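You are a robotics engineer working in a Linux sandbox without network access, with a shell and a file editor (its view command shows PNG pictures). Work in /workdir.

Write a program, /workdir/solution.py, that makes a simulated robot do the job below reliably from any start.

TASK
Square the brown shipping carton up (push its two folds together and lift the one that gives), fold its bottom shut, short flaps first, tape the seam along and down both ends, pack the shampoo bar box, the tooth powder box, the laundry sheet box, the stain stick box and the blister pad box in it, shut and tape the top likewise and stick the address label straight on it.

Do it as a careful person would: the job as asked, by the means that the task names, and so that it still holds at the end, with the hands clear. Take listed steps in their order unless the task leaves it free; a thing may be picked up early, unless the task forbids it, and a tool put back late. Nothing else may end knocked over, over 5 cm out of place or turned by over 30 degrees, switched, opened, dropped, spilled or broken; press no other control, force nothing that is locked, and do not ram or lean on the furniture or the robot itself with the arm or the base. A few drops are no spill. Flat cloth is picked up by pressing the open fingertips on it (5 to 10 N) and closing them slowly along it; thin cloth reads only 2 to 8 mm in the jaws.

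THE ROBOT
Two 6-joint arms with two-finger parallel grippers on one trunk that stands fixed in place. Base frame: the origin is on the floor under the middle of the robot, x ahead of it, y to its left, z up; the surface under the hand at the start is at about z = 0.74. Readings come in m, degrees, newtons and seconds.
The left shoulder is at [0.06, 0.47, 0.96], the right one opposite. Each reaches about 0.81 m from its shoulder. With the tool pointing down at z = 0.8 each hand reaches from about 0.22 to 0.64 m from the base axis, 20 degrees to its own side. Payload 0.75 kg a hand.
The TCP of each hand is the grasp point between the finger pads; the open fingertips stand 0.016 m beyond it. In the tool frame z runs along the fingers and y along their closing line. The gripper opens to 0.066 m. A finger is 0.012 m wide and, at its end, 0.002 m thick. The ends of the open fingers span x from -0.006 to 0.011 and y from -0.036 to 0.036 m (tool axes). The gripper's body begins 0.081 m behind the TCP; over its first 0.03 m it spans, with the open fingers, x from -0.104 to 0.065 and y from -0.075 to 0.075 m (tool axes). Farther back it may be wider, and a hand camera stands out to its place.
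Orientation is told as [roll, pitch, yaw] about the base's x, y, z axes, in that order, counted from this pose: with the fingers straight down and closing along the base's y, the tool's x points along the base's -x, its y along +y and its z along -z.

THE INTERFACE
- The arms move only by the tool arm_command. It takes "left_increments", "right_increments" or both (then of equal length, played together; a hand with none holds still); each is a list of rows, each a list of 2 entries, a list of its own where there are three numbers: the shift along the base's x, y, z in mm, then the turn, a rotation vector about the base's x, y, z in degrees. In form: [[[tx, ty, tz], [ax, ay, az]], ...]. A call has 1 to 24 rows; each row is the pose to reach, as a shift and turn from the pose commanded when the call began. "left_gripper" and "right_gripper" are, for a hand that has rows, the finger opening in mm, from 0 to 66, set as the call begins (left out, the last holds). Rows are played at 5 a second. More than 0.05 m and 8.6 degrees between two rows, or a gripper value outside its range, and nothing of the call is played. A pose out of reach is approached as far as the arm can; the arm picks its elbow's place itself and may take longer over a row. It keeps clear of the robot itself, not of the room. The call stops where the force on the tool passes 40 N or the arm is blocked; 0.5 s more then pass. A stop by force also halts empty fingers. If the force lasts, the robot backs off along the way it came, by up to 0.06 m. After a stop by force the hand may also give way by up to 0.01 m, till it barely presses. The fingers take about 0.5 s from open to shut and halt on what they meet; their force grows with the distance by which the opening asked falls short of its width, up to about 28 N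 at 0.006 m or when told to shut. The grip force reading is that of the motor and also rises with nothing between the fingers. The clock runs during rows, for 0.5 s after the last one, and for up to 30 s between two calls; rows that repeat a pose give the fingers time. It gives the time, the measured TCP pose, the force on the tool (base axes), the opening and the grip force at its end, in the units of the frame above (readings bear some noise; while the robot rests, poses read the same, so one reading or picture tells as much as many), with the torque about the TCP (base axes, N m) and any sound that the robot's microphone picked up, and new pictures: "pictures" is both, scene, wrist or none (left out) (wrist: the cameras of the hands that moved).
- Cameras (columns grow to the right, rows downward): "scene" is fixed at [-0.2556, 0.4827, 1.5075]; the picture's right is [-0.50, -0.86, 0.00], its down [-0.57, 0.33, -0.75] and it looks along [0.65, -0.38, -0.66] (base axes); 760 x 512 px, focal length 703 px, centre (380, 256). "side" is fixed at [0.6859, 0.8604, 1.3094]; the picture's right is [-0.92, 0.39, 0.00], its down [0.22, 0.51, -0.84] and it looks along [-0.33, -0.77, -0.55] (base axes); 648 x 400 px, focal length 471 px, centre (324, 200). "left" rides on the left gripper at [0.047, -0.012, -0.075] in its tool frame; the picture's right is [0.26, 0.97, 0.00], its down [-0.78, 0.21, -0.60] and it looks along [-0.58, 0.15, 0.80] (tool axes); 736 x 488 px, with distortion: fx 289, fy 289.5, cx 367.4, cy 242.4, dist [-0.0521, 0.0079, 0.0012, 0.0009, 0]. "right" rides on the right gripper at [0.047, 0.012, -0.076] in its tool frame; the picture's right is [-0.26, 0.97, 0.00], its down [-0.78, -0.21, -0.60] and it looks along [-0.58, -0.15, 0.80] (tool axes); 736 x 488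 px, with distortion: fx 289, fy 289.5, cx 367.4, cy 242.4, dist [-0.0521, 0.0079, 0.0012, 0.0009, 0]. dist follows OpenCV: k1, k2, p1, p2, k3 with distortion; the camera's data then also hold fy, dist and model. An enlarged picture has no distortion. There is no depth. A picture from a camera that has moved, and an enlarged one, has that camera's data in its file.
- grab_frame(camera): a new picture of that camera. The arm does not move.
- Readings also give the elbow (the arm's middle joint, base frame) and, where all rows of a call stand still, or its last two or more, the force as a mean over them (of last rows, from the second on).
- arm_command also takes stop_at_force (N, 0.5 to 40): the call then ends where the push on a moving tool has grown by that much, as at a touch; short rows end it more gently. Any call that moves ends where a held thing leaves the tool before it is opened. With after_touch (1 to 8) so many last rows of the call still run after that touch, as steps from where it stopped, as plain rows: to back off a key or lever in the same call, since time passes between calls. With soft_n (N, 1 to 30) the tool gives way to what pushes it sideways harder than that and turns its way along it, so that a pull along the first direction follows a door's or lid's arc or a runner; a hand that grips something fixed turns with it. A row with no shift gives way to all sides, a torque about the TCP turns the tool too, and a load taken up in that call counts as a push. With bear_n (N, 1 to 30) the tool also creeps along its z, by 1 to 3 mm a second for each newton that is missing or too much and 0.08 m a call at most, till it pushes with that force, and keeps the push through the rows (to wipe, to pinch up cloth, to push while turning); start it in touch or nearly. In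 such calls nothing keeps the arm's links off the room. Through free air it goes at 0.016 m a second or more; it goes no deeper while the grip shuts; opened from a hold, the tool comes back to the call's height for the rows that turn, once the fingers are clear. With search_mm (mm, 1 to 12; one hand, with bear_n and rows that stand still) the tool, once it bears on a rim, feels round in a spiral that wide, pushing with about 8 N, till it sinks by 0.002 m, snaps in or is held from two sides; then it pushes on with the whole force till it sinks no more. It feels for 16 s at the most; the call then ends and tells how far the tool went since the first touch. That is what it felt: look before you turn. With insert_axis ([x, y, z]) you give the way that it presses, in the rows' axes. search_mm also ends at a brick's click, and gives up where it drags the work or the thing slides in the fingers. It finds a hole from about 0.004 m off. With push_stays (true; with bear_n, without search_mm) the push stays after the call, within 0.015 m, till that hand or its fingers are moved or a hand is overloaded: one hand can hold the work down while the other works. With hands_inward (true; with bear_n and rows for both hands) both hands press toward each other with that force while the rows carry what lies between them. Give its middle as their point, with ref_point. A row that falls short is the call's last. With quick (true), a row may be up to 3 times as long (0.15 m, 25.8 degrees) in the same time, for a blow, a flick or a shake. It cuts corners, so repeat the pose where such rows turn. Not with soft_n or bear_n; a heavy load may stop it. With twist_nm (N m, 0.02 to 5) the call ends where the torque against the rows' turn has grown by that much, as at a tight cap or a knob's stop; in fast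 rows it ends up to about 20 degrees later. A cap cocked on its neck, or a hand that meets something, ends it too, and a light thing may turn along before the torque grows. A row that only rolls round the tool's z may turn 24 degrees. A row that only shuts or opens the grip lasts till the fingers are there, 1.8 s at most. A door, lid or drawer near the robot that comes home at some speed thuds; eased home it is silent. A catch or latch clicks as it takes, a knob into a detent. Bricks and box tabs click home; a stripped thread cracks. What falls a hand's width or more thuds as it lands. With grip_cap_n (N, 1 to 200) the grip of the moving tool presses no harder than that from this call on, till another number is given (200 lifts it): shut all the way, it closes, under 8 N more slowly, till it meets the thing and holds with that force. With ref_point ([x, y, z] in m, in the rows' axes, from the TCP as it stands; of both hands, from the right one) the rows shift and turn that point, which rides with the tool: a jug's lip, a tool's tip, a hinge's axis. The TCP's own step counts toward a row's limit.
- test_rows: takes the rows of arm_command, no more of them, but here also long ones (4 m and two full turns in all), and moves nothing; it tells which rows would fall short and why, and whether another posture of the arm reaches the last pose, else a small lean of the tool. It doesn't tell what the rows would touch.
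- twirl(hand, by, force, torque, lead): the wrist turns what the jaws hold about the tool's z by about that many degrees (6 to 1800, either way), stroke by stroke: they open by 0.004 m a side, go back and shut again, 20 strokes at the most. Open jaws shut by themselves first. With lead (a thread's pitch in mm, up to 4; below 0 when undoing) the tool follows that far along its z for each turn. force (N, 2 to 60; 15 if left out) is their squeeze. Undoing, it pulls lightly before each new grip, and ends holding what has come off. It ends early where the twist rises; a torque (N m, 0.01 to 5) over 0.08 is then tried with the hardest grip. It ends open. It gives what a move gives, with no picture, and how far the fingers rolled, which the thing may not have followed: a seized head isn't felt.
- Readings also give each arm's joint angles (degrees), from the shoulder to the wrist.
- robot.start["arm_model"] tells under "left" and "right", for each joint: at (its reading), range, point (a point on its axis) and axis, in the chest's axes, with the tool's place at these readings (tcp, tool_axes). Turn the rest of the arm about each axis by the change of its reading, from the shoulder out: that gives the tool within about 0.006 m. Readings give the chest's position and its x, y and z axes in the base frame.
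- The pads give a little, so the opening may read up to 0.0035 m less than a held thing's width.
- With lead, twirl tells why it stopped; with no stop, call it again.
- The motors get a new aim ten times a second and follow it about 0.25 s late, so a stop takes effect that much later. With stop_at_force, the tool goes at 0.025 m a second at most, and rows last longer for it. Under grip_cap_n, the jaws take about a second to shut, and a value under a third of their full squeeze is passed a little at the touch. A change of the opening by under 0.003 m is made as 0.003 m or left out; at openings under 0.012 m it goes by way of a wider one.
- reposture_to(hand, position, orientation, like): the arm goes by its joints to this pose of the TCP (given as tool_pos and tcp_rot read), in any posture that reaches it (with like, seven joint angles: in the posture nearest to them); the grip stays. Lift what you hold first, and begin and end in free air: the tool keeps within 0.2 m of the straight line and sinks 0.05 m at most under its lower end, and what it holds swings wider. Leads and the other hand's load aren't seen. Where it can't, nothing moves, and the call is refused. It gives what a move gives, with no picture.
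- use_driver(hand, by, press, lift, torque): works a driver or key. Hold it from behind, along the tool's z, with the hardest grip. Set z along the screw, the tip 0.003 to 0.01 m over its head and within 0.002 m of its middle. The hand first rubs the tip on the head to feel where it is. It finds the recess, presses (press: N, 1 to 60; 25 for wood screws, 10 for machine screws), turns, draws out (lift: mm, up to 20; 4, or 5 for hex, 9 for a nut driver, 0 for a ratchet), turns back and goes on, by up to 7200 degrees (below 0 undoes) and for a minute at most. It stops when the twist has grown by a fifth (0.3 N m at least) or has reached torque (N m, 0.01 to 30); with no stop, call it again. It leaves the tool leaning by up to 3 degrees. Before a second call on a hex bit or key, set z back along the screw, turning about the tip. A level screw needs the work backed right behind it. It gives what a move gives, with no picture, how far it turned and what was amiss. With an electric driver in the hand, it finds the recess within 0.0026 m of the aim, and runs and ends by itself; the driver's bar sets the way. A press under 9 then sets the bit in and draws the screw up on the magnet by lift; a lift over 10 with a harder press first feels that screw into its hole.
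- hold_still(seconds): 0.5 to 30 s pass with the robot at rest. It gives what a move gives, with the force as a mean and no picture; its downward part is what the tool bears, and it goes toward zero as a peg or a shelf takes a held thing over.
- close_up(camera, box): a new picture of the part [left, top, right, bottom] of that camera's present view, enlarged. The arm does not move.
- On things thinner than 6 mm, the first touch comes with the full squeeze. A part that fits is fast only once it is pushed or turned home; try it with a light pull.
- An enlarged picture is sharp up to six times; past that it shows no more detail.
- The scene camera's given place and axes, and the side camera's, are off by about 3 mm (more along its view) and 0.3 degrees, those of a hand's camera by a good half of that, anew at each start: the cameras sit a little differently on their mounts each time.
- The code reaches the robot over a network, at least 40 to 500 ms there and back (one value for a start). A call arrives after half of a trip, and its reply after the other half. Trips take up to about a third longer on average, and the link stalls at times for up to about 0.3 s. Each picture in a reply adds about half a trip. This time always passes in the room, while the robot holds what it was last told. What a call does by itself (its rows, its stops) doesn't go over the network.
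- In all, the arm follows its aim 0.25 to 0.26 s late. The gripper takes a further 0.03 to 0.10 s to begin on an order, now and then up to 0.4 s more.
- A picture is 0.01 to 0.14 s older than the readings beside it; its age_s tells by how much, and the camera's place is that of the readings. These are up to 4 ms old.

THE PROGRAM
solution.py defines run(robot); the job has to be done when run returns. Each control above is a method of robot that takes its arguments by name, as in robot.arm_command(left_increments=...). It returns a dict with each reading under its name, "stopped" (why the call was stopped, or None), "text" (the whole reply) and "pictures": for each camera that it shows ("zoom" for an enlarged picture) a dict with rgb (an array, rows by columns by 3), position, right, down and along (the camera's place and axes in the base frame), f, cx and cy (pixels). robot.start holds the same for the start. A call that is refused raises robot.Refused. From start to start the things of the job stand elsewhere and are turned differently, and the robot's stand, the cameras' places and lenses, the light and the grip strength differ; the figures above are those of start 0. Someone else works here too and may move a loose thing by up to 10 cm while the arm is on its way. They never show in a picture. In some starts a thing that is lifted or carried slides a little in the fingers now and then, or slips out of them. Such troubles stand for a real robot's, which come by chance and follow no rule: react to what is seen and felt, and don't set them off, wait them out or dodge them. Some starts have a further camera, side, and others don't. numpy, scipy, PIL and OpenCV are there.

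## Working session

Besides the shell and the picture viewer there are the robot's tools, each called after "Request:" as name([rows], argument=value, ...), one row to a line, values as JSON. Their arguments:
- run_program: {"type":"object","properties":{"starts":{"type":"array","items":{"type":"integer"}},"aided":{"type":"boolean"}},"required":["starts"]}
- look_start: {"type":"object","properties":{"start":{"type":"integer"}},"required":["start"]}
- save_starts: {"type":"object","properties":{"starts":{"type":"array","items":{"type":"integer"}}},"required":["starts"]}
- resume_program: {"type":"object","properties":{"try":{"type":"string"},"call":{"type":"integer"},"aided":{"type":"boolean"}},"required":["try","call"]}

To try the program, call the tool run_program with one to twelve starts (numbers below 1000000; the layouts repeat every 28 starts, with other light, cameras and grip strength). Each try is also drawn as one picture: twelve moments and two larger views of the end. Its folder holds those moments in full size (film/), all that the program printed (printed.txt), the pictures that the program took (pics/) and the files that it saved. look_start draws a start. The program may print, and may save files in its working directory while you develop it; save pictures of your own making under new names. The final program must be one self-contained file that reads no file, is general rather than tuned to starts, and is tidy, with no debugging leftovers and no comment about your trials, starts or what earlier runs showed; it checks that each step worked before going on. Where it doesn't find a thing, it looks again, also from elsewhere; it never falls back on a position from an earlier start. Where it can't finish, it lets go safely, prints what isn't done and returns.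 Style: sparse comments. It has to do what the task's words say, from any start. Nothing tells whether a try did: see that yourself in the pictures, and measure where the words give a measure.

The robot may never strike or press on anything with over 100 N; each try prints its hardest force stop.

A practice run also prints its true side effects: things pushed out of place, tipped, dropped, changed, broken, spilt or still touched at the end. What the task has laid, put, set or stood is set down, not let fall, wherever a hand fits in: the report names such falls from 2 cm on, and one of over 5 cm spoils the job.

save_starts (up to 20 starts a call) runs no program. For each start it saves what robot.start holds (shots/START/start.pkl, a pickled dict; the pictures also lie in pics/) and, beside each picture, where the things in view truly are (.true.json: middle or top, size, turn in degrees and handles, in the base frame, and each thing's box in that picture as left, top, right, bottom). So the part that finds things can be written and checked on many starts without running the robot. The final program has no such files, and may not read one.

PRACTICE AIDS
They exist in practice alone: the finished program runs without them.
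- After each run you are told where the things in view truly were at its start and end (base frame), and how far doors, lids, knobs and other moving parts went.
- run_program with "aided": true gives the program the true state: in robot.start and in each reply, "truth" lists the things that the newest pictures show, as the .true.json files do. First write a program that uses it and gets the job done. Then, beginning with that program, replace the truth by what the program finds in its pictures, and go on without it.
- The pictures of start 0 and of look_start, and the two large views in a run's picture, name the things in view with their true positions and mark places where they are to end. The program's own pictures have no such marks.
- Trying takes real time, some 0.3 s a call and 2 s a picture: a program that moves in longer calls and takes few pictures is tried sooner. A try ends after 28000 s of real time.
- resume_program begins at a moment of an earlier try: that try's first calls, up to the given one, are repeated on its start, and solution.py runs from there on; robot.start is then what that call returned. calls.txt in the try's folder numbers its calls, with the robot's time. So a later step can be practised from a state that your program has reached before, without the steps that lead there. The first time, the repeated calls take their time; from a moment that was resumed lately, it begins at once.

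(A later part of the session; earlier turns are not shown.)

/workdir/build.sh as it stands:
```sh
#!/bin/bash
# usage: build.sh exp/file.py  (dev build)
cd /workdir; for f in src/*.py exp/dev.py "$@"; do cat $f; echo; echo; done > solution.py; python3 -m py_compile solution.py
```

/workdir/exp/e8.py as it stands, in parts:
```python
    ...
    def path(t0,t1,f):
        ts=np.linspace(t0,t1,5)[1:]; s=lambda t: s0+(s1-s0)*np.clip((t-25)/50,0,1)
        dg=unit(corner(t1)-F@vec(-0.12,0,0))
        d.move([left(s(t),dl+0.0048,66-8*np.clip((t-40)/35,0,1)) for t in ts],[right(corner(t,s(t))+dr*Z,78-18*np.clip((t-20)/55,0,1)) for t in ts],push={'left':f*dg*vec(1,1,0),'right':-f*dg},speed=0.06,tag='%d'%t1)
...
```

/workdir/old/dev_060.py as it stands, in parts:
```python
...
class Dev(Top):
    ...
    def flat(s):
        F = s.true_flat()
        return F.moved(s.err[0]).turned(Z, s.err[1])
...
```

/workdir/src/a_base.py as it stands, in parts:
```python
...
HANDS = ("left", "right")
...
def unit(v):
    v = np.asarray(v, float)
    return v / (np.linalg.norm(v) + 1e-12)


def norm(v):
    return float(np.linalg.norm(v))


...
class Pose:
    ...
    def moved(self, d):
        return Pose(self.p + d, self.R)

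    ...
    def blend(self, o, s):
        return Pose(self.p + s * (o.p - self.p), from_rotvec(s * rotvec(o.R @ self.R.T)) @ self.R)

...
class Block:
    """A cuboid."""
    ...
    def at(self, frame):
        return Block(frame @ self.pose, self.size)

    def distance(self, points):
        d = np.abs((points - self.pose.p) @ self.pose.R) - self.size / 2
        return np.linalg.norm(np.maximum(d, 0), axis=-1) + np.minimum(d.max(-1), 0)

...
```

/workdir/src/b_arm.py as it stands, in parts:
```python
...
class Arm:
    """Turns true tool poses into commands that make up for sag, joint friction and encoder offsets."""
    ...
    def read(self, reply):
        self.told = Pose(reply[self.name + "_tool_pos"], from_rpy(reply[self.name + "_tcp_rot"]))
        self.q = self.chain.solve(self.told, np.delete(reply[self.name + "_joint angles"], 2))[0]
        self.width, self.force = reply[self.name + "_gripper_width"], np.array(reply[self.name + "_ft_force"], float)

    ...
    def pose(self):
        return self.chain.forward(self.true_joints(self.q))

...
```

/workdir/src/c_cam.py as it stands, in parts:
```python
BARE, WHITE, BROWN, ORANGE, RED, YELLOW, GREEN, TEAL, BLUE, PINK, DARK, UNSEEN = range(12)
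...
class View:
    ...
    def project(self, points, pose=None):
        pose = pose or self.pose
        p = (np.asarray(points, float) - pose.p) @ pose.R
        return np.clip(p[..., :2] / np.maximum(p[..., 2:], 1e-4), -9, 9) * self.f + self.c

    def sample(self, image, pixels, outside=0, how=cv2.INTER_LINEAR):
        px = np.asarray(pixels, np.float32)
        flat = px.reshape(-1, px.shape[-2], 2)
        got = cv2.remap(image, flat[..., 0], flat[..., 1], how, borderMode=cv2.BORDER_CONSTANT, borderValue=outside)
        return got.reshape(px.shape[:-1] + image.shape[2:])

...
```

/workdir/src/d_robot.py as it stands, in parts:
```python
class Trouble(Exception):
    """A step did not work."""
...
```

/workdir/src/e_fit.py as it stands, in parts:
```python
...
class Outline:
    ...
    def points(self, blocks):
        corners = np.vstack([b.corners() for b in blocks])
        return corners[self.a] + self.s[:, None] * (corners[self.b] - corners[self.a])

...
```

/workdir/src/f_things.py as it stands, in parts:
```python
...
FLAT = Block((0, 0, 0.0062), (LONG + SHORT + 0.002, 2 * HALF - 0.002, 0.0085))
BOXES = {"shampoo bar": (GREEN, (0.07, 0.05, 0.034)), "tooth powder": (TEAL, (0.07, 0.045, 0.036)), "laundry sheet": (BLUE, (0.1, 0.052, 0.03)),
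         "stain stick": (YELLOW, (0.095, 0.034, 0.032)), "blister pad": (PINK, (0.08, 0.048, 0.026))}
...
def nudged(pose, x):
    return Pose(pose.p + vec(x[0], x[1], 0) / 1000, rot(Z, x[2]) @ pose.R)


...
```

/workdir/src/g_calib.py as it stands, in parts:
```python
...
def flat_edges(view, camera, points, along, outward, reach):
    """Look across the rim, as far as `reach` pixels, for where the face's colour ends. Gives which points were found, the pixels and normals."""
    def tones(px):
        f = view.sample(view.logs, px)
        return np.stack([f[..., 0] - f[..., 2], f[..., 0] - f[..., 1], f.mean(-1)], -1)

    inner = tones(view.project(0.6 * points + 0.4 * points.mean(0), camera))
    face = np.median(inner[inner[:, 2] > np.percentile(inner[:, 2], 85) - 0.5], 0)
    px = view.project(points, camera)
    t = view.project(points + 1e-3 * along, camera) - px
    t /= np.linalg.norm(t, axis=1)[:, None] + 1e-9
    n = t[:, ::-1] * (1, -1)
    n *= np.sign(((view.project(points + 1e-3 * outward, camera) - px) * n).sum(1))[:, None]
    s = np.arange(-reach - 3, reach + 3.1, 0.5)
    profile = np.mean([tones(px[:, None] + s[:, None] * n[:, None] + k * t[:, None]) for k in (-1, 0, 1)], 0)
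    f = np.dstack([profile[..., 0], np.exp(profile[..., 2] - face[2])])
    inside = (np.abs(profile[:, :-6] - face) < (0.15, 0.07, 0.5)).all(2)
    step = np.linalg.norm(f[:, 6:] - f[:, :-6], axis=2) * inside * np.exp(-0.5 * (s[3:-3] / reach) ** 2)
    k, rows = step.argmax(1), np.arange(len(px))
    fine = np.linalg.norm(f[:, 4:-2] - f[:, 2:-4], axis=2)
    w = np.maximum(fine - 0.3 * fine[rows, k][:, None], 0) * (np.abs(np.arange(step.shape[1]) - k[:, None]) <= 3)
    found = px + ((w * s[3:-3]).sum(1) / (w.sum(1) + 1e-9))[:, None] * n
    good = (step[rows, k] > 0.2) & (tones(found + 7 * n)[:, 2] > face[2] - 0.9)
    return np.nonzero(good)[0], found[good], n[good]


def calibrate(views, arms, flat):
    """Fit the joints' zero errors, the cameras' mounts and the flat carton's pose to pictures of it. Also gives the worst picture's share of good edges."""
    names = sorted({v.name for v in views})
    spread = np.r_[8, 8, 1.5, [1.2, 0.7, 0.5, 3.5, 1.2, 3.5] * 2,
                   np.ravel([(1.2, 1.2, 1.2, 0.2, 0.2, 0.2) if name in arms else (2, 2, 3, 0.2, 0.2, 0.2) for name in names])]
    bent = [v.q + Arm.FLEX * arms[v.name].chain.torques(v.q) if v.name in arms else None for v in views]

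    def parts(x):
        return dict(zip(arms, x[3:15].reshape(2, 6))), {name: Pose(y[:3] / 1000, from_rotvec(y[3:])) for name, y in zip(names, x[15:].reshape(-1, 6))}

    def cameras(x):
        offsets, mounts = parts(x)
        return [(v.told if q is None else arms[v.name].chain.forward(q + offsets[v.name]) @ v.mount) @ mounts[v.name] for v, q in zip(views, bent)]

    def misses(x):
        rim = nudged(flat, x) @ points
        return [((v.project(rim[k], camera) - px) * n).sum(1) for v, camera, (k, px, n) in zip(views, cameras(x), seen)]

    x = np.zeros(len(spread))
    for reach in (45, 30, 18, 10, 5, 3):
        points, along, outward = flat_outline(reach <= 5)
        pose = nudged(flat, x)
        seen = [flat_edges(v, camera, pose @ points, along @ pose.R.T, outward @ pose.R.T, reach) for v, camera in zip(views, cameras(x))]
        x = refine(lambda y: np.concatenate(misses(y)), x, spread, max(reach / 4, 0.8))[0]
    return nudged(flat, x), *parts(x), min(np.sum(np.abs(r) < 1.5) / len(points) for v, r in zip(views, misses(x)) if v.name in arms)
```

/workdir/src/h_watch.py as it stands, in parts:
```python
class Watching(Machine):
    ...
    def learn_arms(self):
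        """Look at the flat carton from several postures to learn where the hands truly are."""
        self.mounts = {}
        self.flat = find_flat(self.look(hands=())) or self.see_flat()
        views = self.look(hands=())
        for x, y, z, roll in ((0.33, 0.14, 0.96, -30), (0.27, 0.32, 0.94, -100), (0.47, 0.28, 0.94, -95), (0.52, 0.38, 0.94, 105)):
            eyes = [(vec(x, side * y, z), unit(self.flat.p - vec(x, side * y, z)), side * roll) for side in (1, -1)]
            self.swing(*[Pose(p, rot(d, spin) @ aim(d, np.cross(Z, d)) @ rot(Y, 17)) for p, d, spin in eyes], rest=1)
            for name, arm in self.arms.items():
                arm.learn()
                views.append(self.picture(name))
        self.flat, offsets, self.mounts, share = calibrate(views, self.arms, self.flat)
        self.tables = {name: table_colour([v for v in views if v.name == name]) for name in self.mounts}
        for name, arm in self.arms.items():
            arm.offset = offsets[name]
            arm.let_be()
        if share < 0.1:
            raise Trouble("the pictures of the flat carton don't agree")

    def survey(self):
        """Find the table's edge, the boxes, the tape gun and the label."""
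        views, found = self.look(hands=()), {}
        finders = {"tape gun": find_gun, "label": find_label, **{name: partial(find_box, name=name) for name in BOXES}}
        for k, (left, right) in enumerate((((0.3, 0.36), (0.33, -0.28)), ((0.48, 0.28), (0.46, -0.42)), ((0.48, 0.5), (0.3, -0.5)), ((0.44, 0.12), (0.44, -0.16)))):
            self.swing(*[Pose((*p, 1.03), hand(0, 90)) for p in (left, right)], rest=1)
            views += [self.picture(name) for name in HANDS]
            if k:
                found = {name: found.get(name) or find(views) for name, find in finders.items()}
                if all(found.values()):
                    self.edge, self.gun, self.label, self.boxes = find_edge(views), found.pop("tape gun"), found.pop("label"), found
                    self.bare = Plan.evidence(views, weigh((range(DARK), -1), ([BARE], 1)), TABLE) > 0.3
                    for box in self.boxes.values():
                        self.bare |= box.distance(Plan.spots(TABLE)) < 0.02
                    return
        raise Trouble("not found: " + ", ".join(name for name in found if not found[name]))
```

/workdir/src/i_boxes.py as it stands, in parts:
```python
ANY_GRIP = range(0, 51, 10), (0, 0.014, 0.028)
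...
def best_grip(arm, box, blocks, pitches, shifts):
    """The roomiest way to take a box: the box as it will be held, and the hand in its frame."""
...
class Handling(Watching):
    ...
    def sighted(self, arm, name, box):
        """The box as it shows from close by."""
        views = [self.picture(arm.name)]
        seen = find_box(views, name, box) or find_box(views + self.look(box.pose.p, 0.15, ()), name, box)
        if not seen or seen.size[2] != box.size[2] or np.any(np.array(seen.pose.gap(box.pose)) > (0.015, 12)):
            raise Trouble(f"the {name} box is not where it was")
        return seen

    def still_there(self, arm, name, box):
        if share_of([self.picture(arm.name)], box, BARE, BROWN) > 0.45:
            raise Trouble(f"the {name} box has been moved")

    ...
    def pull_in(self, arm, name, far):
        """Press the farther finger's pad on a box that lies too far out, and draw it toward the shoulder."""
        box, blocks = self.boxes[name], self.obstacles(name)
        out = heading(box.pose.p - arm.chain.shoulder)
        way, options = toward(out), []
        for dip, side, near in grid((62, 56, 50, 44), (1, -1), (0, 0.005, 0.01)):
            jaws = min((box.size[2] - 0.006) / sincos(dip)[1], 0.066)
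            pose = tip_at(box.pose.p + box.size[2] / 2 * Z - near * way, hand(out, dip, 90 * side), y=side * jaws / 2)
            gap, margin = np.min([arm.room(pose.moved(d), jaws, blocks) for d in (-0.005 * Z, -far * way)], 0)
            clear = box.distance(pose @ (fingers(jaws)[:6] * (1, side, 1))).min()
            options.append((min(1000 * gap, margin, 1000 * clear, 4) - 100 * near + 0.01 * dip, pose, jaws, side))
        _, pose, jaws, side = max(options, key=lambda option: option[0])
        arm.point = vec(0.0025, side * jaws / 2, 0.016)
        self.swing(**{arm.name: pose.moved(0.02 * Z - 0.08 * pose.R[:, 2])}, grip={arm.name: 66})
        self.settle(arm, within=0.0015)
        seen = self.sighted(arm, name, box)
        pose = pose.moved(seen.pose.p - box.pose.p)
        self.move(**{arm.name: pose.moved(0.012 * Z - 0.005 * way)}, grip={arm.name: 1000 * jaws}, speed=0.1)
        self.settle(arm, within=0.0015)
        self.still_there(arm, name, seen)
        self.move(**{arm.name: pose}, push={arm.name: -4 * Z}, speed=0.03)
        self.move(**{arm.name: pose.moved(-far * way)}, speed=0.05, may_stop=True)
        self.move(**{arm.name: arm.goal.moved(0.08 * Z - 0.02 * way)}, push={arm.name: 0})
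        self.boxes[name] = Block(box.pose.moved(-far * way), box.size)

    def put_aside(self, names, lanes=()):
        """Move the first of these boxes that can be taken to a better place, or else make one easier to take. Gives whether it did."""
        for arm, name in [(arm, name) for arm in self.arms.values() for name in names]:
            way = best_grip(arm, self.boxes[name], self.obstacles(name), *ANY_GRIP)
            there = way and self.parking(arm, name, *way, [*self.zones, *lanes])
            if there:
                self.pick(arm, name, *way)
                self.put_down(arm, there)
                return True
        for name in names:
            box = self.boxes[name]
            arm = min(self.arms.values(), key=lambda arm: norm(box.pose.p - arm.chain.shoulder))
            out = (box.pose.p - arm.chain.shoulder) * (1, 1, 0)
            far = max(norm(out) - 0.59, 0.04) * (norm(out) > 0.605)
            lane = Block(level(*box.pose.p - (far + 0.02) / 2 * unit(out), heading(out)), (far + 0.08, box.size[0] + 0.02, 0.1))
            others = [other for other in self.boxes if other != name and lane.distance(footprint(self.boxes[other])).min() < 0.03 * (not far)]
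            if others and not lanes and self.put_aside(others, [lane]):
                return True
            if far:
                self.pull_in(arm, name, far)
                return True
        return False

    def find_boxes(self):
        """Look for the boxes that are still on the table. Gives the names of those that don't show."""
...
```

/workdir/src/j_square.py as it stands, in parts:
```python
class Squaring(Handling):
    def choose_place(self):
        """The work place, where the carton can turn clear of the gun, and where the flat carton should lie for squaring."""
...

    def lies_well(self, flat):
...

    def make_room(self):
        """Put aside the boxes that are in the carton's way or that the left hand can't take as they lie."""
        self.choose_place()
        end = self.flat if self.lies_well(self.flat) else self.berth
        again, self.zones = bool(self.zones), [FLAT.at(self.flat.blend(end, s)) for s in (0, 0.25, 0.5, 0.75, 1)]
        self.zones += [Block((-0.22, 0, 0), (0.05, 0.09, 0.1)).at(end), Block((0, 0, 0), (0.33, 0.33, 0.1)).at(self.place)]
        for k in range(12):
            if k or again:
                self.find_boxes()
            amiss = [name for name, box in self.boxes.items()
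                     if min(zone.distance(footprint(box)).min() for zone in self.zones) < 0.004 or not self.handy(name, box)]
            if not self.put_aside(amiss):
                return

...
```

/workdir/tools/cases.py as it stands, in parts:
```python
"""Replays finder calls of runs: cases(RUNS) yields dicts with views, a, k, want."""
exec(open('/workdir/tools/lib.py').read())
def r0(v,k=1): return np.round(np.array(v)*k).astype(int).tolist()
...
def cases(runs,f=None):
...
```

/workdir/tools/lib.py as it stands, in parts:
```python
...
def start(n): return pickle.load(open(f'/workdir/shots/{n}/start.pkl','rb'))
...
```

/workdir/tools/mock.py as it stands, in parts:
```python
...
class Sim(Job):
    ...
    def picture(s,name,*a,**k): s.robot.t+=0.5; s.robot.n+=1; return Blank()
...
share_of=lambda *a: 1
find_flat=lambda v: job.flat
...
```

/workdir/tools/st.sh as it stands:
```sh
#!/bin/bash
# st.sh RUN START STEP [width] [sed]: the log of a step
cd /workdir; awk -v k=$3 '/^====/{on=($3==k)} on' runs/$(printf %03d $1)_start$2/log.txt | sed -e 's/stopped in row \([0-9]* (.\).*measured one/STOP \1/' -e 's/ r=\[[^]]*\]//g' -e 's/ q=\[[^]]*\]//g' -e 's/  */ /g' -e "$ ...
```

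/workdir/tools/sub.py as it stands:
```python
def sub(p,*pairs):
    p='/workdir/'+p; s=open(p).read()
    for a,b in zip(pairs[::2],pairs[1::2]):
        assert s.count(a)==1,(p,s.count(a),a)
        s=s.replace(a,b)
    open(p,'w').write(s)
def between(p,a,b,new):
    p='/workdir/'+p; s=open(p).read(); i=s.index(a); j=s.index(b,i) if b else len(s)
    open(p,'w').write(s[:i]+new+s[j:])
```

View /workdir/view/m.png

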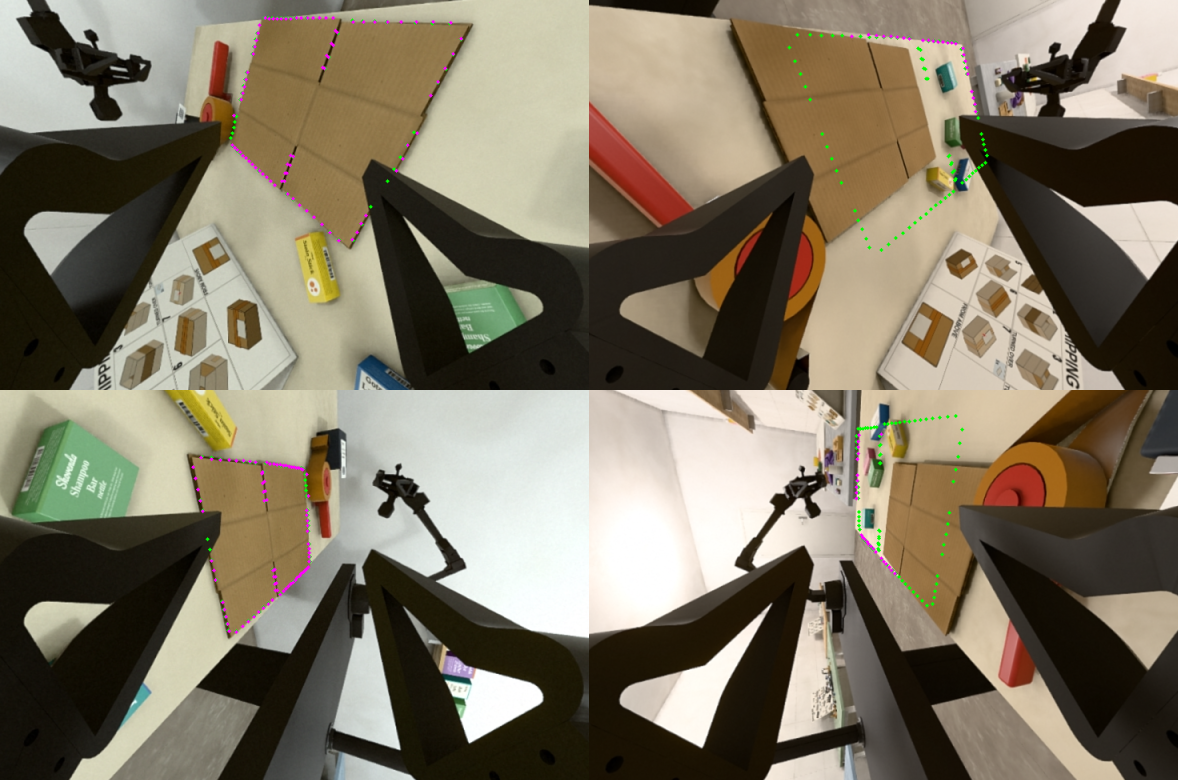

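```bash
cd /workdir; python - <<'E'
import sys; sys.path.insert(0,'/workdir/tools')
from sub import *
sub('src/g_calib.py','''    inner = tones(view.project(0.6 * points + 0.4 * points.mean(0), camera))
''','''    inner = view.project(np.vstack([s * points + (1 - s) * points.mean(0) for s in (0.4, 0.7)]), camera)
    brown = view.sample(view.kinds, inner, UNSEEN, cv2.INTER_NEAREST) == BROWN
    inner = tones(inner[brown] if brown.sum() > 5 else inner)
''')
sub('src/h_watch.py','if share < 0.1:','if share < 0.15:')
E
cat > /tmp/t.py <<'E'
__name__='x'
exec(open('/workdir/tools/cases.py').read())
code=open('/workdir/src/g_calib.py').read().replace("    return nudged(flat, x), *parts(x)","    global DBG; DBG=(seen,misses(x),cameras(x),nudged(flat,x)@points)\n    return nudged(flat, x), *parts(x)")
exec(code)
for c in cases([61,62,63],'calibrate'):
    n=int(c['tag'].split('/')[1].split('#')[0]); st=start(n); arms={h:Arm(h,st) for h in HANDS}
    vs=c['views'](); got=calibrate(vs,arms,c['a'][1]); seen,ms,cams,pts=DBG
    print(c['tag'],[int(np.sum(np.abs(m)<1.5)) for v,m in zip(vs,ms)],r0(got[0].p-c['want'].p,1000),np.round(got[1]['right'],1).tolist())
E
python /tmp/t.py
```

```text
061/0#1 s0 [89, 86, 56, 55, 60, 75, 84, 73, 83, 77] [-5, -6, 0] [0.2, -0.4, 0.2, -2.2, 2.1, -1.0]
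061/4#1 s0 [82, 72, 62, 51, 72, 83, 82, 77, 80, 76] [-8, 0, 0] [0.4, -0.7, 0.4, -0.3, 0.8, 3.8]
061/9#1 s0 [73, 63, 63, 55, 67, 70, 74, 71, 78, 68] [-4, -2, 0] [1.4, -0.6, 0.3, -4.6, 0.4, -1.4]
062/1#1 s0 [33, 60, 48, 45, 62, 62, 62, 46, 68, 63] [-7, 1, 0] [0.1, -0.6, 0.2, 0.4, 0.8, -1.3]
062/19#1 s0 [84, 71, 62, 66, 73, 76, 63, 78, 77, 70] [-3, 2, 0] [-0.2, -1.1, 0.4, 0.9, -0.6, -0.3]
062/2#1 s0 [65, 75, 44, 52, 68, 51, 61, 60, 81, 69] [2, 1, 0] [1.4, -0.4, -0.2, -3.4, -0.8, 2.0]
062/22#1 s0 [87, 86, 60, 63, 69, 76, 79, 79, 83, 67] [1, 3, 0] [-0.0, -0.4, -0.4, 0.9, -0.8, 5.2]
062/3#1 s0 [44, 54, 63, 63, 66, 80, 63, 60, 74, 73] [-1, -4, 0] [-0.9, -0.6, -0.3, 0.4, 1.6, 0.6]
062/5#1 s0 [44, 68, 58, 53, 78, 64, 76, 61, 78, 60] [-1, -1, 0] [-2.1, -1.1, 0.4, 5.1, 0.8, 2.2]
063/12#1 s0 [64, 69, 68, 65, 62, 77, 74, 75, 81, 73] [-4, -3, 0] [-2.2, -0.9, 0.5, 4.4, 2.5, -0.9]
063/12#3 s0 [82, 75, 66, 60, 65, 72, 68, 71, 78, 75] [-4, -4, 0] [-2.3, -0.9, 0.5, 4.4, 2.5, -0.9]
063/12#5 s0 [82, 69, 68, 62, 64, 71, 69, 73, 76, 76] [-5, -4, 0] [-2.2, -1.0, 0.5, 4.3, 2.5, -0.9]
063/12#7 s0 [82, 77, 66, 63, 64, 70, 66, 72, 74, 73] [-4, -3, 0] [-2.2, -1.0, 0.5, 4.4, 2.4, -0.8]
063/12#9 s0 [82, 77, 68, 62, 71, 70, 67, 76, 78, 75] [-5, -3, 0] [-2.2, -1.0, 0.5, 4.4, 2.5, -0.8]
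063/14#1 s0 [75, 80, 60, 59, 83, 69, 75, 56, 83, 74] [2, 0, 0] [0.6, -0.5, 0.3, -1.4, -2.2, 0.6]
063/19#1 s0 [84, 72, 64, 66, 72, 77, 60, 75, 72, 69] [-4, 2, 0] [-0.1, -1.1, 0.4, 0.9, -0.6, -0.2]
063/2#1 s0 [65, 74, 43, 51, 67, 54, 58, 59, 82, 68] [2, 1, 0] [1.4, -0.4, -0.1, -3.4, -0.8, 2.1]
063/24#1 s0 [74, 61, 65, 50, 75, 77, 78, 68, 74, 78] [4, 4, 0] [-0.2, -0.4, -0.3, 2.2, -2.9, 2.8]
063/3#1 s0 [44, 54, 62, 61, 66, 77, 66, 58, 76, 78] [-1, -5, 0] [-0.9, -0.6, -0.3, 0.4, 1.6, 0.6]
```

```bash
cd /workdir; python - <<'E'
import sys; sys.path.insert(0,'/workdir/tools')
from sub import *
sub('src/g_calib.py','def calibrate(views, arms, flat):','def calibrate(views, arms, flat, first_reach=45):','for reach in (45, 30,','for reach in (first_reach, 30,')
sub('src/h_watch.py','''        self.flat, offsets, self.mounts, share = calibrate(views, self.arms, self.flat)
''','''        fit = next((fit for fit in (calibrate(views, self.arms, self.flat, reach) for reach in (45, 70, 30)) if fit[3] > 0.25), None)
        if not fit:
            raise Trouble("the pictures of the flat carton don't agree")
        self.flat, offsets, self.mounts, _ = fit
''','''        if share < 0.15:
            raise Trouble("the pictures of the flat carton don't agree")
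''','')
sub('src/i_boxes.py','''        if share_of([self.picture(arm.name)], box, BARE, BROWN) > 0.45:
''','''        views = [self.picture(arm.name)]
        if share_of(views, box, BARE, BROWN) > max(0.45, 3 * share_of(views, box, BOXES[name][0])):
''','''push={arm.name: -4 * Z}''','''push={arm.name: -6 * Z}''',
'''            far = max(norm(out) - 0.59, 0.04) * (norm(out) > 0.605)
''','''            takeable = lambda far: best_grip(arm, Block(box.pose.moved(-far * unit(out)), box.size), [], *ANY_GRIP)
            far = next((far + 0.02 * (far > 0) for far in np.arange(0, 0.15, 0.015) if takeable(far)), 0)
''',
'''            if all(found.values()):
                break
''','''            if all(found.values()):
                break
        self.flat = self.flat and (find_flat(views) or self.flat)
''')
between('src/j_square.py','        self.choose_place()\n        end','            amiss =','''        self.choose_place()
        for _ in range(12):
            if self.zones:
                self.find_boxes()
            end = self.flat if self.lies_well(self.flat) else self.berth
            self.zones = [FLAT.at(self.flat.blend(end, s)) for s in (0, 0.25, 0.5, 0.75, 1)]
            self.zones += [Block((-0.22, 0, 0), (0.05, 0.09, 0.1)).at(end), Block((0, 0, 0), (0.33, 0.33, 0.1)).at(self.place)]
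''')
E
tools/st.sh 63 24 2 170 | grep -A30 "NOTE pull" | grep -v "see \(tooth\|shampoo\|laundry\|stain\)" | head -32; python tools/mock.py 19 24 14 | cut -c1-300
```

```text
NOTE pull blister pad right [608, -56, 753] 96
[43] pull_in:13 | r [554 -97 862] d=[-0.7 2.3 0.9] F=[-7 -6 0] w=66.0 
[44] pull_in:14 | r [555 -101 858] d=[0.2 -1.7 -3.0] F=[1 2 1] w=66.0 
 see blister pad [607, -57, 753]/166 err [0.7, 1.5, 0.0]/0.3 0.0s
[46] pull_in:17 | r [582 -81 783] d=[1.6 -1.8 1.1] F=[-10 -7 3] w=43.0 
[47] pull_in:18 | r [582 -80 781] d=[1.1 -0.9 -1.0] F=[-10 -8 3] w=43.0 
 share still_there 0.00
[49] pull_in:20 | r [585 -75 773] d=[0.6 0.6 2.5] F=[-10 -9 5] w=43.0 
[50] pull_in:21 | r [511 -133 774] d=[3.1 1.4 3.5] F=[8 6 0] w=42.3 
[51] pull_in:22 | r [493 -146 850] d=[1.1 0.3 0.3] F=[7 5 -3] w=43.0 
[52] find_boxes:3 | r [351 -349 1030] d=[1.1 0.5 -0.5] F=[7 3 1] w=43.0 
[55] find_boxes:6 | l [329 330 1040] d=[-1.0 -0.3 0.1] F=[4 -2 0] w=66.0 
 see blister pad [568, -86, 753]/166 err [0.4, 0.7, 0.0]/0.1 0.1s
[57] pick:6 | r [492 -66 860] d=[-1.4 0.2 0.7] F=[-7 -8 1] w=66.0 
[58] pick:7 | r [495 -65 860] d=[1.6 0.7 0.7] F=[-6 -6 2] w=66.0 
 see blister pad [568, -86, 753]/-14 err [0.9, 2.6, 0.0]/0.1 0.0s
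[60] pick:10 | r [525 -73 804] d=[1.8 -1.4 1.2] F=[-8 -8 2] w=66.0 
[61] pick:11 | r [523 -71 802] d=[0.6 -0.1 -0.6] F=[-8 -9 2] w=66.0 
 share still_there 0.00
[63] pick:13 | r [543 -76 762] d=[0.3 0.4 -0.6] F=[-8 -8 3] w=66.0 
[64] pick:14 | r [544 -75 764] d=[2.2 1.7 0.7] F=[-9 -8 3] w=46.9 
[65] pick:18 | r [544 -75 820] d=[1.9 1.7 1.7] F=[3 4 -5] w=46.9 
[66] put_down:3 | r [323 106 828] d=[-1.2 0.5 -1.2] F=[4 13 -3] w=46.9 
[67] set_down:1 | r [323 104 784] d=[-1.1 -0.5 -1.5] F=[0 -1 2] w=46.9 
[68] set_down:5 | r [323 109 775] d=[-1.1 4.0 1.0] F=[1 1 1] w=46.9 
[69] set_down:7 | r [324 108 774] d=[-0.1 2.9 0.4] F=[-1 -2 2] w=66.0 
[70] put_down:6 | r [292 81 904] d=[-1.0 1.4 0.6] F=[0 1 -5] w=66.0 
== 19 place [43, 3] berth [46, 4] l:bl pull:la 65 pull:st 125 l:st drag[-4, -7]/-2 | calls 627 t 1029 cpu 18
    stand:12r limit 1; stand:13r limit 1; shut_long:5l limit 1; shut_long:6l limit 1; draw_tape:12rc limit 0; put_gun:5r limit 1; put_gun:8r limit 2; shove:19r limit 1
== 24 place [38, 2] berth [37, 0] l:to pull:bl 50 r:bl l:bl drag[-3, 3]/0 | calls 634 t 1020 cpu 23
    stow:10l limit 1
== 14 place [38, 2] berth [37, 2] l:sh pull:la 95 l:la drag[0, 4]/3 | calls 620 t 1012 cpu 22
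    roll_over:11r gun 4; roll_over:13r gun 4; roll_over:14r gun 4
```

```bash
cd /workdir; python - <<'E'
import sys; sys.path.insert(0,'/workdir/tools')
from sub import *
sub('src/i_boxes.py','''            if far:
                self.pull_in''','''            if self.flat:  # The lower finger goes ahead of the box and must not push the flat carton off the table.
                far = min(far, FLAT.at(self.flat).distance(box.pose.p) + self.flat.p[0] - self.edge.p[0] - 0.115)
            if far > 0.02:
                self.pull_in''')
E
python tools/mock.py 19 | cut -c1-300; ./build.sh
```

```text
== 19 place [43, 3] berth [46, 4] l:bl pull:la 65 pull:st 98 l:st drag[-4, -7]/-2 | calls 627 t 1029 cpu 18
    stand:12r limit 1; stand:13r limit 1; shut_long:5l limit 1; shut_long:6l limit 1; draw_tape:12rc limit 0; put_gun:5r limit 1; put_gun:8r limit 2; shove:19r limit 1
```

Request:
run_program(starts=[28,29,30,32,33,34,35,37,38,41,47,49], aided=true)

```text
start 28: the program ran to its end; ended at 636 s after 362 calls; force stops 0; side effects: none; picture: runs/064_start28/film.png
truly, at the start (base frame, m): brown shipping carton middle [0.451, 0.082, 0.742], turned -99.0 degrees; shampoo bar box middle [0.273, 0.3, 0.757], turned -28.0 degrees; brown shipping carton inside top [0.407, 0.089, 0.828], turned -99.0 degrees; tooth powder box middle [0.384, 0.282, 0.758], turned -41.0 degrees; laundry sheet box middle [0.294, 0.47, 0.755], turned -89.0 degrees; stain stick box middle [0.493, 0.265, 0.756], turned -157.0 degrees; blister pad box middle [0.45, 0.438, 0.753], turned -33.0 degrees; address label middle [0.521, -0.453, 0.815], turned -78.0 degrees; brown shipping carton back bottom flap middle [0.333, -0.072, 0.752], turned to 0.0 degrees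 (shut 90.0, open 0.0); brown shipping carton right bottom flap middle [0.332, -0.107, 0.745], turned to -0.0 degrees (shut 90.0, open 0.0); brown shipping carton left bottom flap middle [0.368, 0.13, 0.749], turned to 0.0 degrees (shut 90.0, open 0.0); brown shipping carton back wall middle [0.426, -0.086, 0.752], turned to 178.0 degrees (shut 90.0, open 0.0); brown shipping carton right wall middle [0.421, -0.121, 0.745], turned to 2.0 degrees (shut 90.0, open 0.0); brown shipping carton front bottom flap middle [0.359, 0.096, 0.742], turned to 0.0 degrees (shut 90.0, open 0.0); brown shipping carton left wall middle [0.457, 0.117, 0.749], turned to 2.0 degrees (shut 90.0, open 0.0); brown shipping carton back top flap middle [0.519, -0.1, 0.752], turned to 0.0 degrees (shut 90.0, open 0.0)
truly, at the end (base frame, m): brown shipping carton middle [0.294, 0.025, 0.792], turned 91.0 degrees; shampoo bar box middle [0.417, -0.019, 0.764], turned -88.0 degrees; brown shipping carton inside top [0.381, 0.027, 0.748], turned 91.0 degrees; tooth powder box middle [0.534, 0.525, 0.758], turned 6.0 degrees; laundry sheet box middle [0.294, 0.47, 0.755], turned -89.0 degrees; stain stick box middle [0.493, 0.265, 0.756], turned -157.0 degrees; blister pad box middle [0.45, 0.438, 0.753], turned -33.0 degrees; address label middle [0.521, -0.453, 0.815], turned -78.0 degrees; brown shipping carton back top flap middle [0.467, 0.027, 0.886], turned to 0.5 degrees (shut 90.0, open 0.0); brown shipping carton front top flap middle [0.294, 0.025, 0.886], turned to 0.1 degrees (shut 90.0, open 0.0); brown shipping carton right top flap middle [0.378, 0.146, 0.882], turned to 1.4 degrees (shut 90.0, open 0.0); brown shipping carton left top flap middle [0.384, -0.095, 0.882], turned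 to 1.3 degrees (shut 90.0, open 0.0); brown shipping carton back wall middle [0.468, 0.027, 0.792], turned to 89.1 degrees (shut 90.0, open 0.0); brown shipping carton right wall middle [0.378, 0.148, 0.792], turned to 90.9 degrees (shut 90.0, open 0.0); brown shipping carton left wall middle [0.384, -0.096, 0.792], turned to 90.9 degrees (shut 90.0, open 0.0); brown shipping carton right bottom flap middle [0.378, 0.104, 0.746], turned to 89.9 degrees (shut 90.0, open 0.0)
truly, parts that move: brown shipping carton back bottom flap turns from 90 (shut) to 0 (open) degrees: 0 at the start, -10.6 to 90.3 on the way, 90.2 at the end; brown shipping carton right bottom flap turns from 90 (shut) to 0 (open) degrees: -0 at the start, -0 to 105.5 on the way, 89.9 at the end; brown shipping carton left bottom flap turns from 90 (shut) to 0 (open) degrees: 0 at the start, 0 to 103.8 on the way, 89.9 at the end; brown shipping carton back wall turns from 90 (shut) to 0 (open) degrees: 178 at the start, 45 to 178 on the way, 89.1 at the end; brown shipping carton right wall turns from 90 (shut) to 0 (open) degrees: 2 at the start, 2 to 135 on the way, 90.9 at the end; brown shipping carton front bottom flap turns from 90 (shut) to 0 (open) degrees: 0 at the start, -2.8 to 90.3 on the way, 90.2 at the end; brown shipping carton left wall turns from 90 (shut) to 0 (open) degrees: 2 at the start, 2 to 135 on the way, 90.9 at the end; brown shipping carton back top flap turns from 90 (shut) to 0 (open) degrees: 0 at the start, -2 to 2.2 on the way, 0.5 at the end
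CRASH

start 29: the program ran to its end; ended at 537 s after 373 calls; force stops 0; side effects: none; picture: runs/064_start29/film.png
truly, at the start (base frame, m): brown shipping carton middle [0.322, -0.007, 0.742], turned -84.0 degrees; shampoo bar box middle [0.305, 0.198, 0.757], turned 100.0 degrees; brown shipping carton inside top [0.278, -0.011, 0.828], turned -84.0 degrees; tooth powder box middle [0.362, 0.366, 0.758], turned 18.0 degrees; laundry sheet box middle [0.509, 0.338, 0.755], turned 149.0 degrees; stain stick box middle [0.244, 0.333, 0.756], turned -129.0 degrees; blister pad box middle [0.556, 0.142, 0.753], turned -24.0 degrees; address label middle [0.599, -0.459, 0.815], turned -121.0 degrees; brown shipping carton back wall middle [0.339, -0.176, 0.752], turned to 178.0 degrees (shut 90.0, open 0.0); brown shipping carton back top flap middle [0.433, -0.167, 0.752], turned to 0.0 degrees (shut 90.0, open 0.0); brown shipping carton back bottom flap middle [0.246, -0.185, 0.752], turned to 0.0 degrees (shut 90.0, open 0.0); brown shipping carton left wall middle [0.319, 0.028, 0.749], turned to 2.0 degrees (shut 90.0, open 0.0); brown shipping carton front top flap middle [0.416, 0.003, 0.742], turned to 0.0 degrees (shut 90.0, open 0.0); brown shipping carton front bottom flap middle [0.229, -0.016, 0.742], turned to 0.0 degrees (shut 90.0, open 0.0); brown shipping carton left top flap middle [0.408, 0.037, 0.749], turned to 0.0 degrees (shut 90.0, open 0.0); brown shipping carton left bottom flap middle [0.229, 0.019, 0.749], turned to 0.0 degrees (shut 90.0, open 0.0)
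truly, at the end (base frame, m): brown shipping carton middle [0.297, 0.02, 0.792], turned 90.0 degrees; shampoo bar box middle [0.422, -0.03, 0.764], turned -90.0 degrees; brown shipping carton inside top [0.384, 0.019, 0.748], turned 90.0 degrees; tooth powder box middle [0.362, 0.366, 0.758], turned 18.0 degrees; laundry sheet box middle [0.509, 0.338, 0.755], turned 149.0 degrees; stain stick box middle [0.244, 0.333, 0.756], turned -129.0 degrees; blister pad box middle [0.467, 0.6, 0.753], turned 18.0 degrees; address label middle [0.599, -0.459, 0.815], turned -121.0 degrees; brown shipping carton back top flap middle [0.47, 0.017, 0.886], turned to 0.9 degrees (shut 90.0, open 0.0); brown shipping carton front top flap middle [0.297, 0.02, 0.886], turned to -0.3 degrees (shut 90.0, open 0.0); brown shipping carton right top flap middle [0.384, 0.139, 0.882], turned to 1.5 degrees (shut 90.0, open 0.0); brown shipping carton left top flap middle [0.383, -0.102, 0.882], turned to 1.5 degrees (shut 90.0, open 0.0); brown shipping carton back wall middle [0.471, 0.017, 0.792], turned to 89.7 degrees (shut 90.0, open 0.0); brown shipping carton right wall middle [0.385, 0.14, 0.792], turned to 90.3 degrees (shut 90.0, open 0.0); brown shipping carton left wall middle [0.383, -0.103, 0.792], turned to 90.3 degrees (shut 90.0, open 0.0); red tape gun middle [0.353, -0.412, 0.769], turned 19.0 degrees
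truly, parts that move: brown shipping carton back wall turns from 90 (shut) to 0 (open) degrees: 178 at the start, 45 to 178 on the way, 89.7 at the end; brown shipping carton back top flap turns from 90 (shut) to 0 (open) degrees: 0 at the start, -1.1 to 0.9 on the way, 0.9 at the end; brown shipping carton back bottom flap turns from 90 (shut) to 0 (open) degrees: 0 at the start, -8.4 to 90.3 on the way, 90.2 at the end; brown shipping carton left wall turns from 90 (shut) to 0 (open) degrees: 2 at the start, 2 to 135 on the way, 90.3 at the end; brown shipping carton front top flap turns from 90 (shut) to 0 (open) degrees: 0 at the start, -0.3 to 3.8 on the way, -0.3 at the end; brown shipping carton front bottom flap turns from 90 (shut) to 0 (open) degrees: 0 at the start, -4.3 to 90.3 on the way, 90.2 at the end; brown shipping carton left top flap turns from 90 (shut) to 0 (open) degrees: 0 at the start, 0 to 6.4 on the way, 1.5 at the end; brown shipping carton left bottom flap turns from 90 (shut) to 0 (open) degrees: 0 at the start, 0 to 102.5 on the way, 89.9 at the end
CRASH

start 30: the program ran to its end; ended at 593 s after 356 calls; force stops 0; side effects: none; picture: runs/064_start30/film.png
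truly, at the start (base frame, m): brown shipping carton middle [0.353, 0.095, 0.742], turned -91.0 degrees; shampoo bar box middle [0.27, 0.51, 0.757], turned 117.0 degrees; brown shipping carton inside top [0.308, 0.095, 0.828], turned -91.0 degrees; tooth powder box middle [0.446, 0.499, 0.758], turned -16.0 degrees; laundry sheet box middle [0.392, 0.304, 0.755], turned -119.0 degrees; stain stick box middle [0.576, 0.132, 0.756], turned -32.0 degrees; blister pad box middle [0.544, 0.397, 0.753], turned -84.0 degrees; address label middle [0.475, -0.442, 0.815], turned -114.0 degrees; brown shipping carton back wall middle [0.349, -0.075, 0.752], turned to 178.0 degrees (shut 90.0, open 0.0); brown shipping carton back top flap middle [0.443, -0.077, 0.752], turned to 0.0 degrees (shut 90.0, open 0.0); brown shipping carton back bottom flap middle [0.256, -0.073, 0.752], turned to 0.0 degrees (shut 90.0, open 0.0); brown shipping carton left wall middle [0.354, 0.13, 0.749], turned to 2.0 degrees (shut 90.0, open 0.0); brown shipping carton front top flap middle [0.447, 0.093, 0.742], turned to 0.0 degrees (shut 90.0, open 0.0); brown shipping carton front bottom flap middle [0.259, 0.097, 0.742], turned to 0.0 degrees (shut 90.0, open 0.0); brown shipping carton left top flap middle [0.443, 0.128, 0.749], turned to 0.0 degrees (shut 90.0, open 0.0); brown shipping carton left bottom flap middle [0.264, 0.132, 0.749], turned to 0.0 degrees (shut 90.0, open 0.0)
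truly, at the end (base frame, m): brown shipping carton middle [0.288, 0.023, 0.792], turned 91.0 degrees; shampoo bar box middle [0.41, -0.034, 0.764], turned -88.0 degrees; brown shipping carton inside top [0.375, 0.024, 0.748], turned 91.0 degrees; tooth powder box middle [0.446, 0.499, 0.758], turned -16.0 degrees; laundry sheet box middle [0.449, 0.645, 0.755], turned -156.0 degrees; stain stick box middle [0.443, 0.342, 0.756], turned -43.0 degrees; blister pad box middle [0.544, 0.397, 0.753], turned -84.0 degrees; address label middle [0.475, -0.442, 0.815], turned -114.0 degrees; brown shipping carton front top flap middle [0.288, 0.023, 0.886], turned to 0.4 degrees (shut 90.0, open 0.0); brown shipping carton back top flap middle [0.461, 0.024, 0.886], turned to 0.4 degrees (shut 90.0, open 0.0); brown shipping carton right top flap middle [0.373, 0.144, 0.882], turned to 1.4 degrees (shut 90.0, open 0.0); brown shipping carton left top flap middle [0.377, -0.097, 0.882], turned to 1.4 degrees (shut 90.0, open 0.0); brown shipping carton back wall middle [0.462, 0.024, 0.792], turned to 89.4 degrees (shut 90.0, open 0.0); brown shipping carton right wall middle [0.373, 0.145, 0.792], turned to 90.6 degrees (shut 90.0, open 0.0); red tape gun middle [0.407, -0.268, 0.769], turned 9.0 degrees; brown shipping carton left wall middle [0.377, -0.098, 0.792], turned to 90.6 degrees (shut 90.0, open 0.0)
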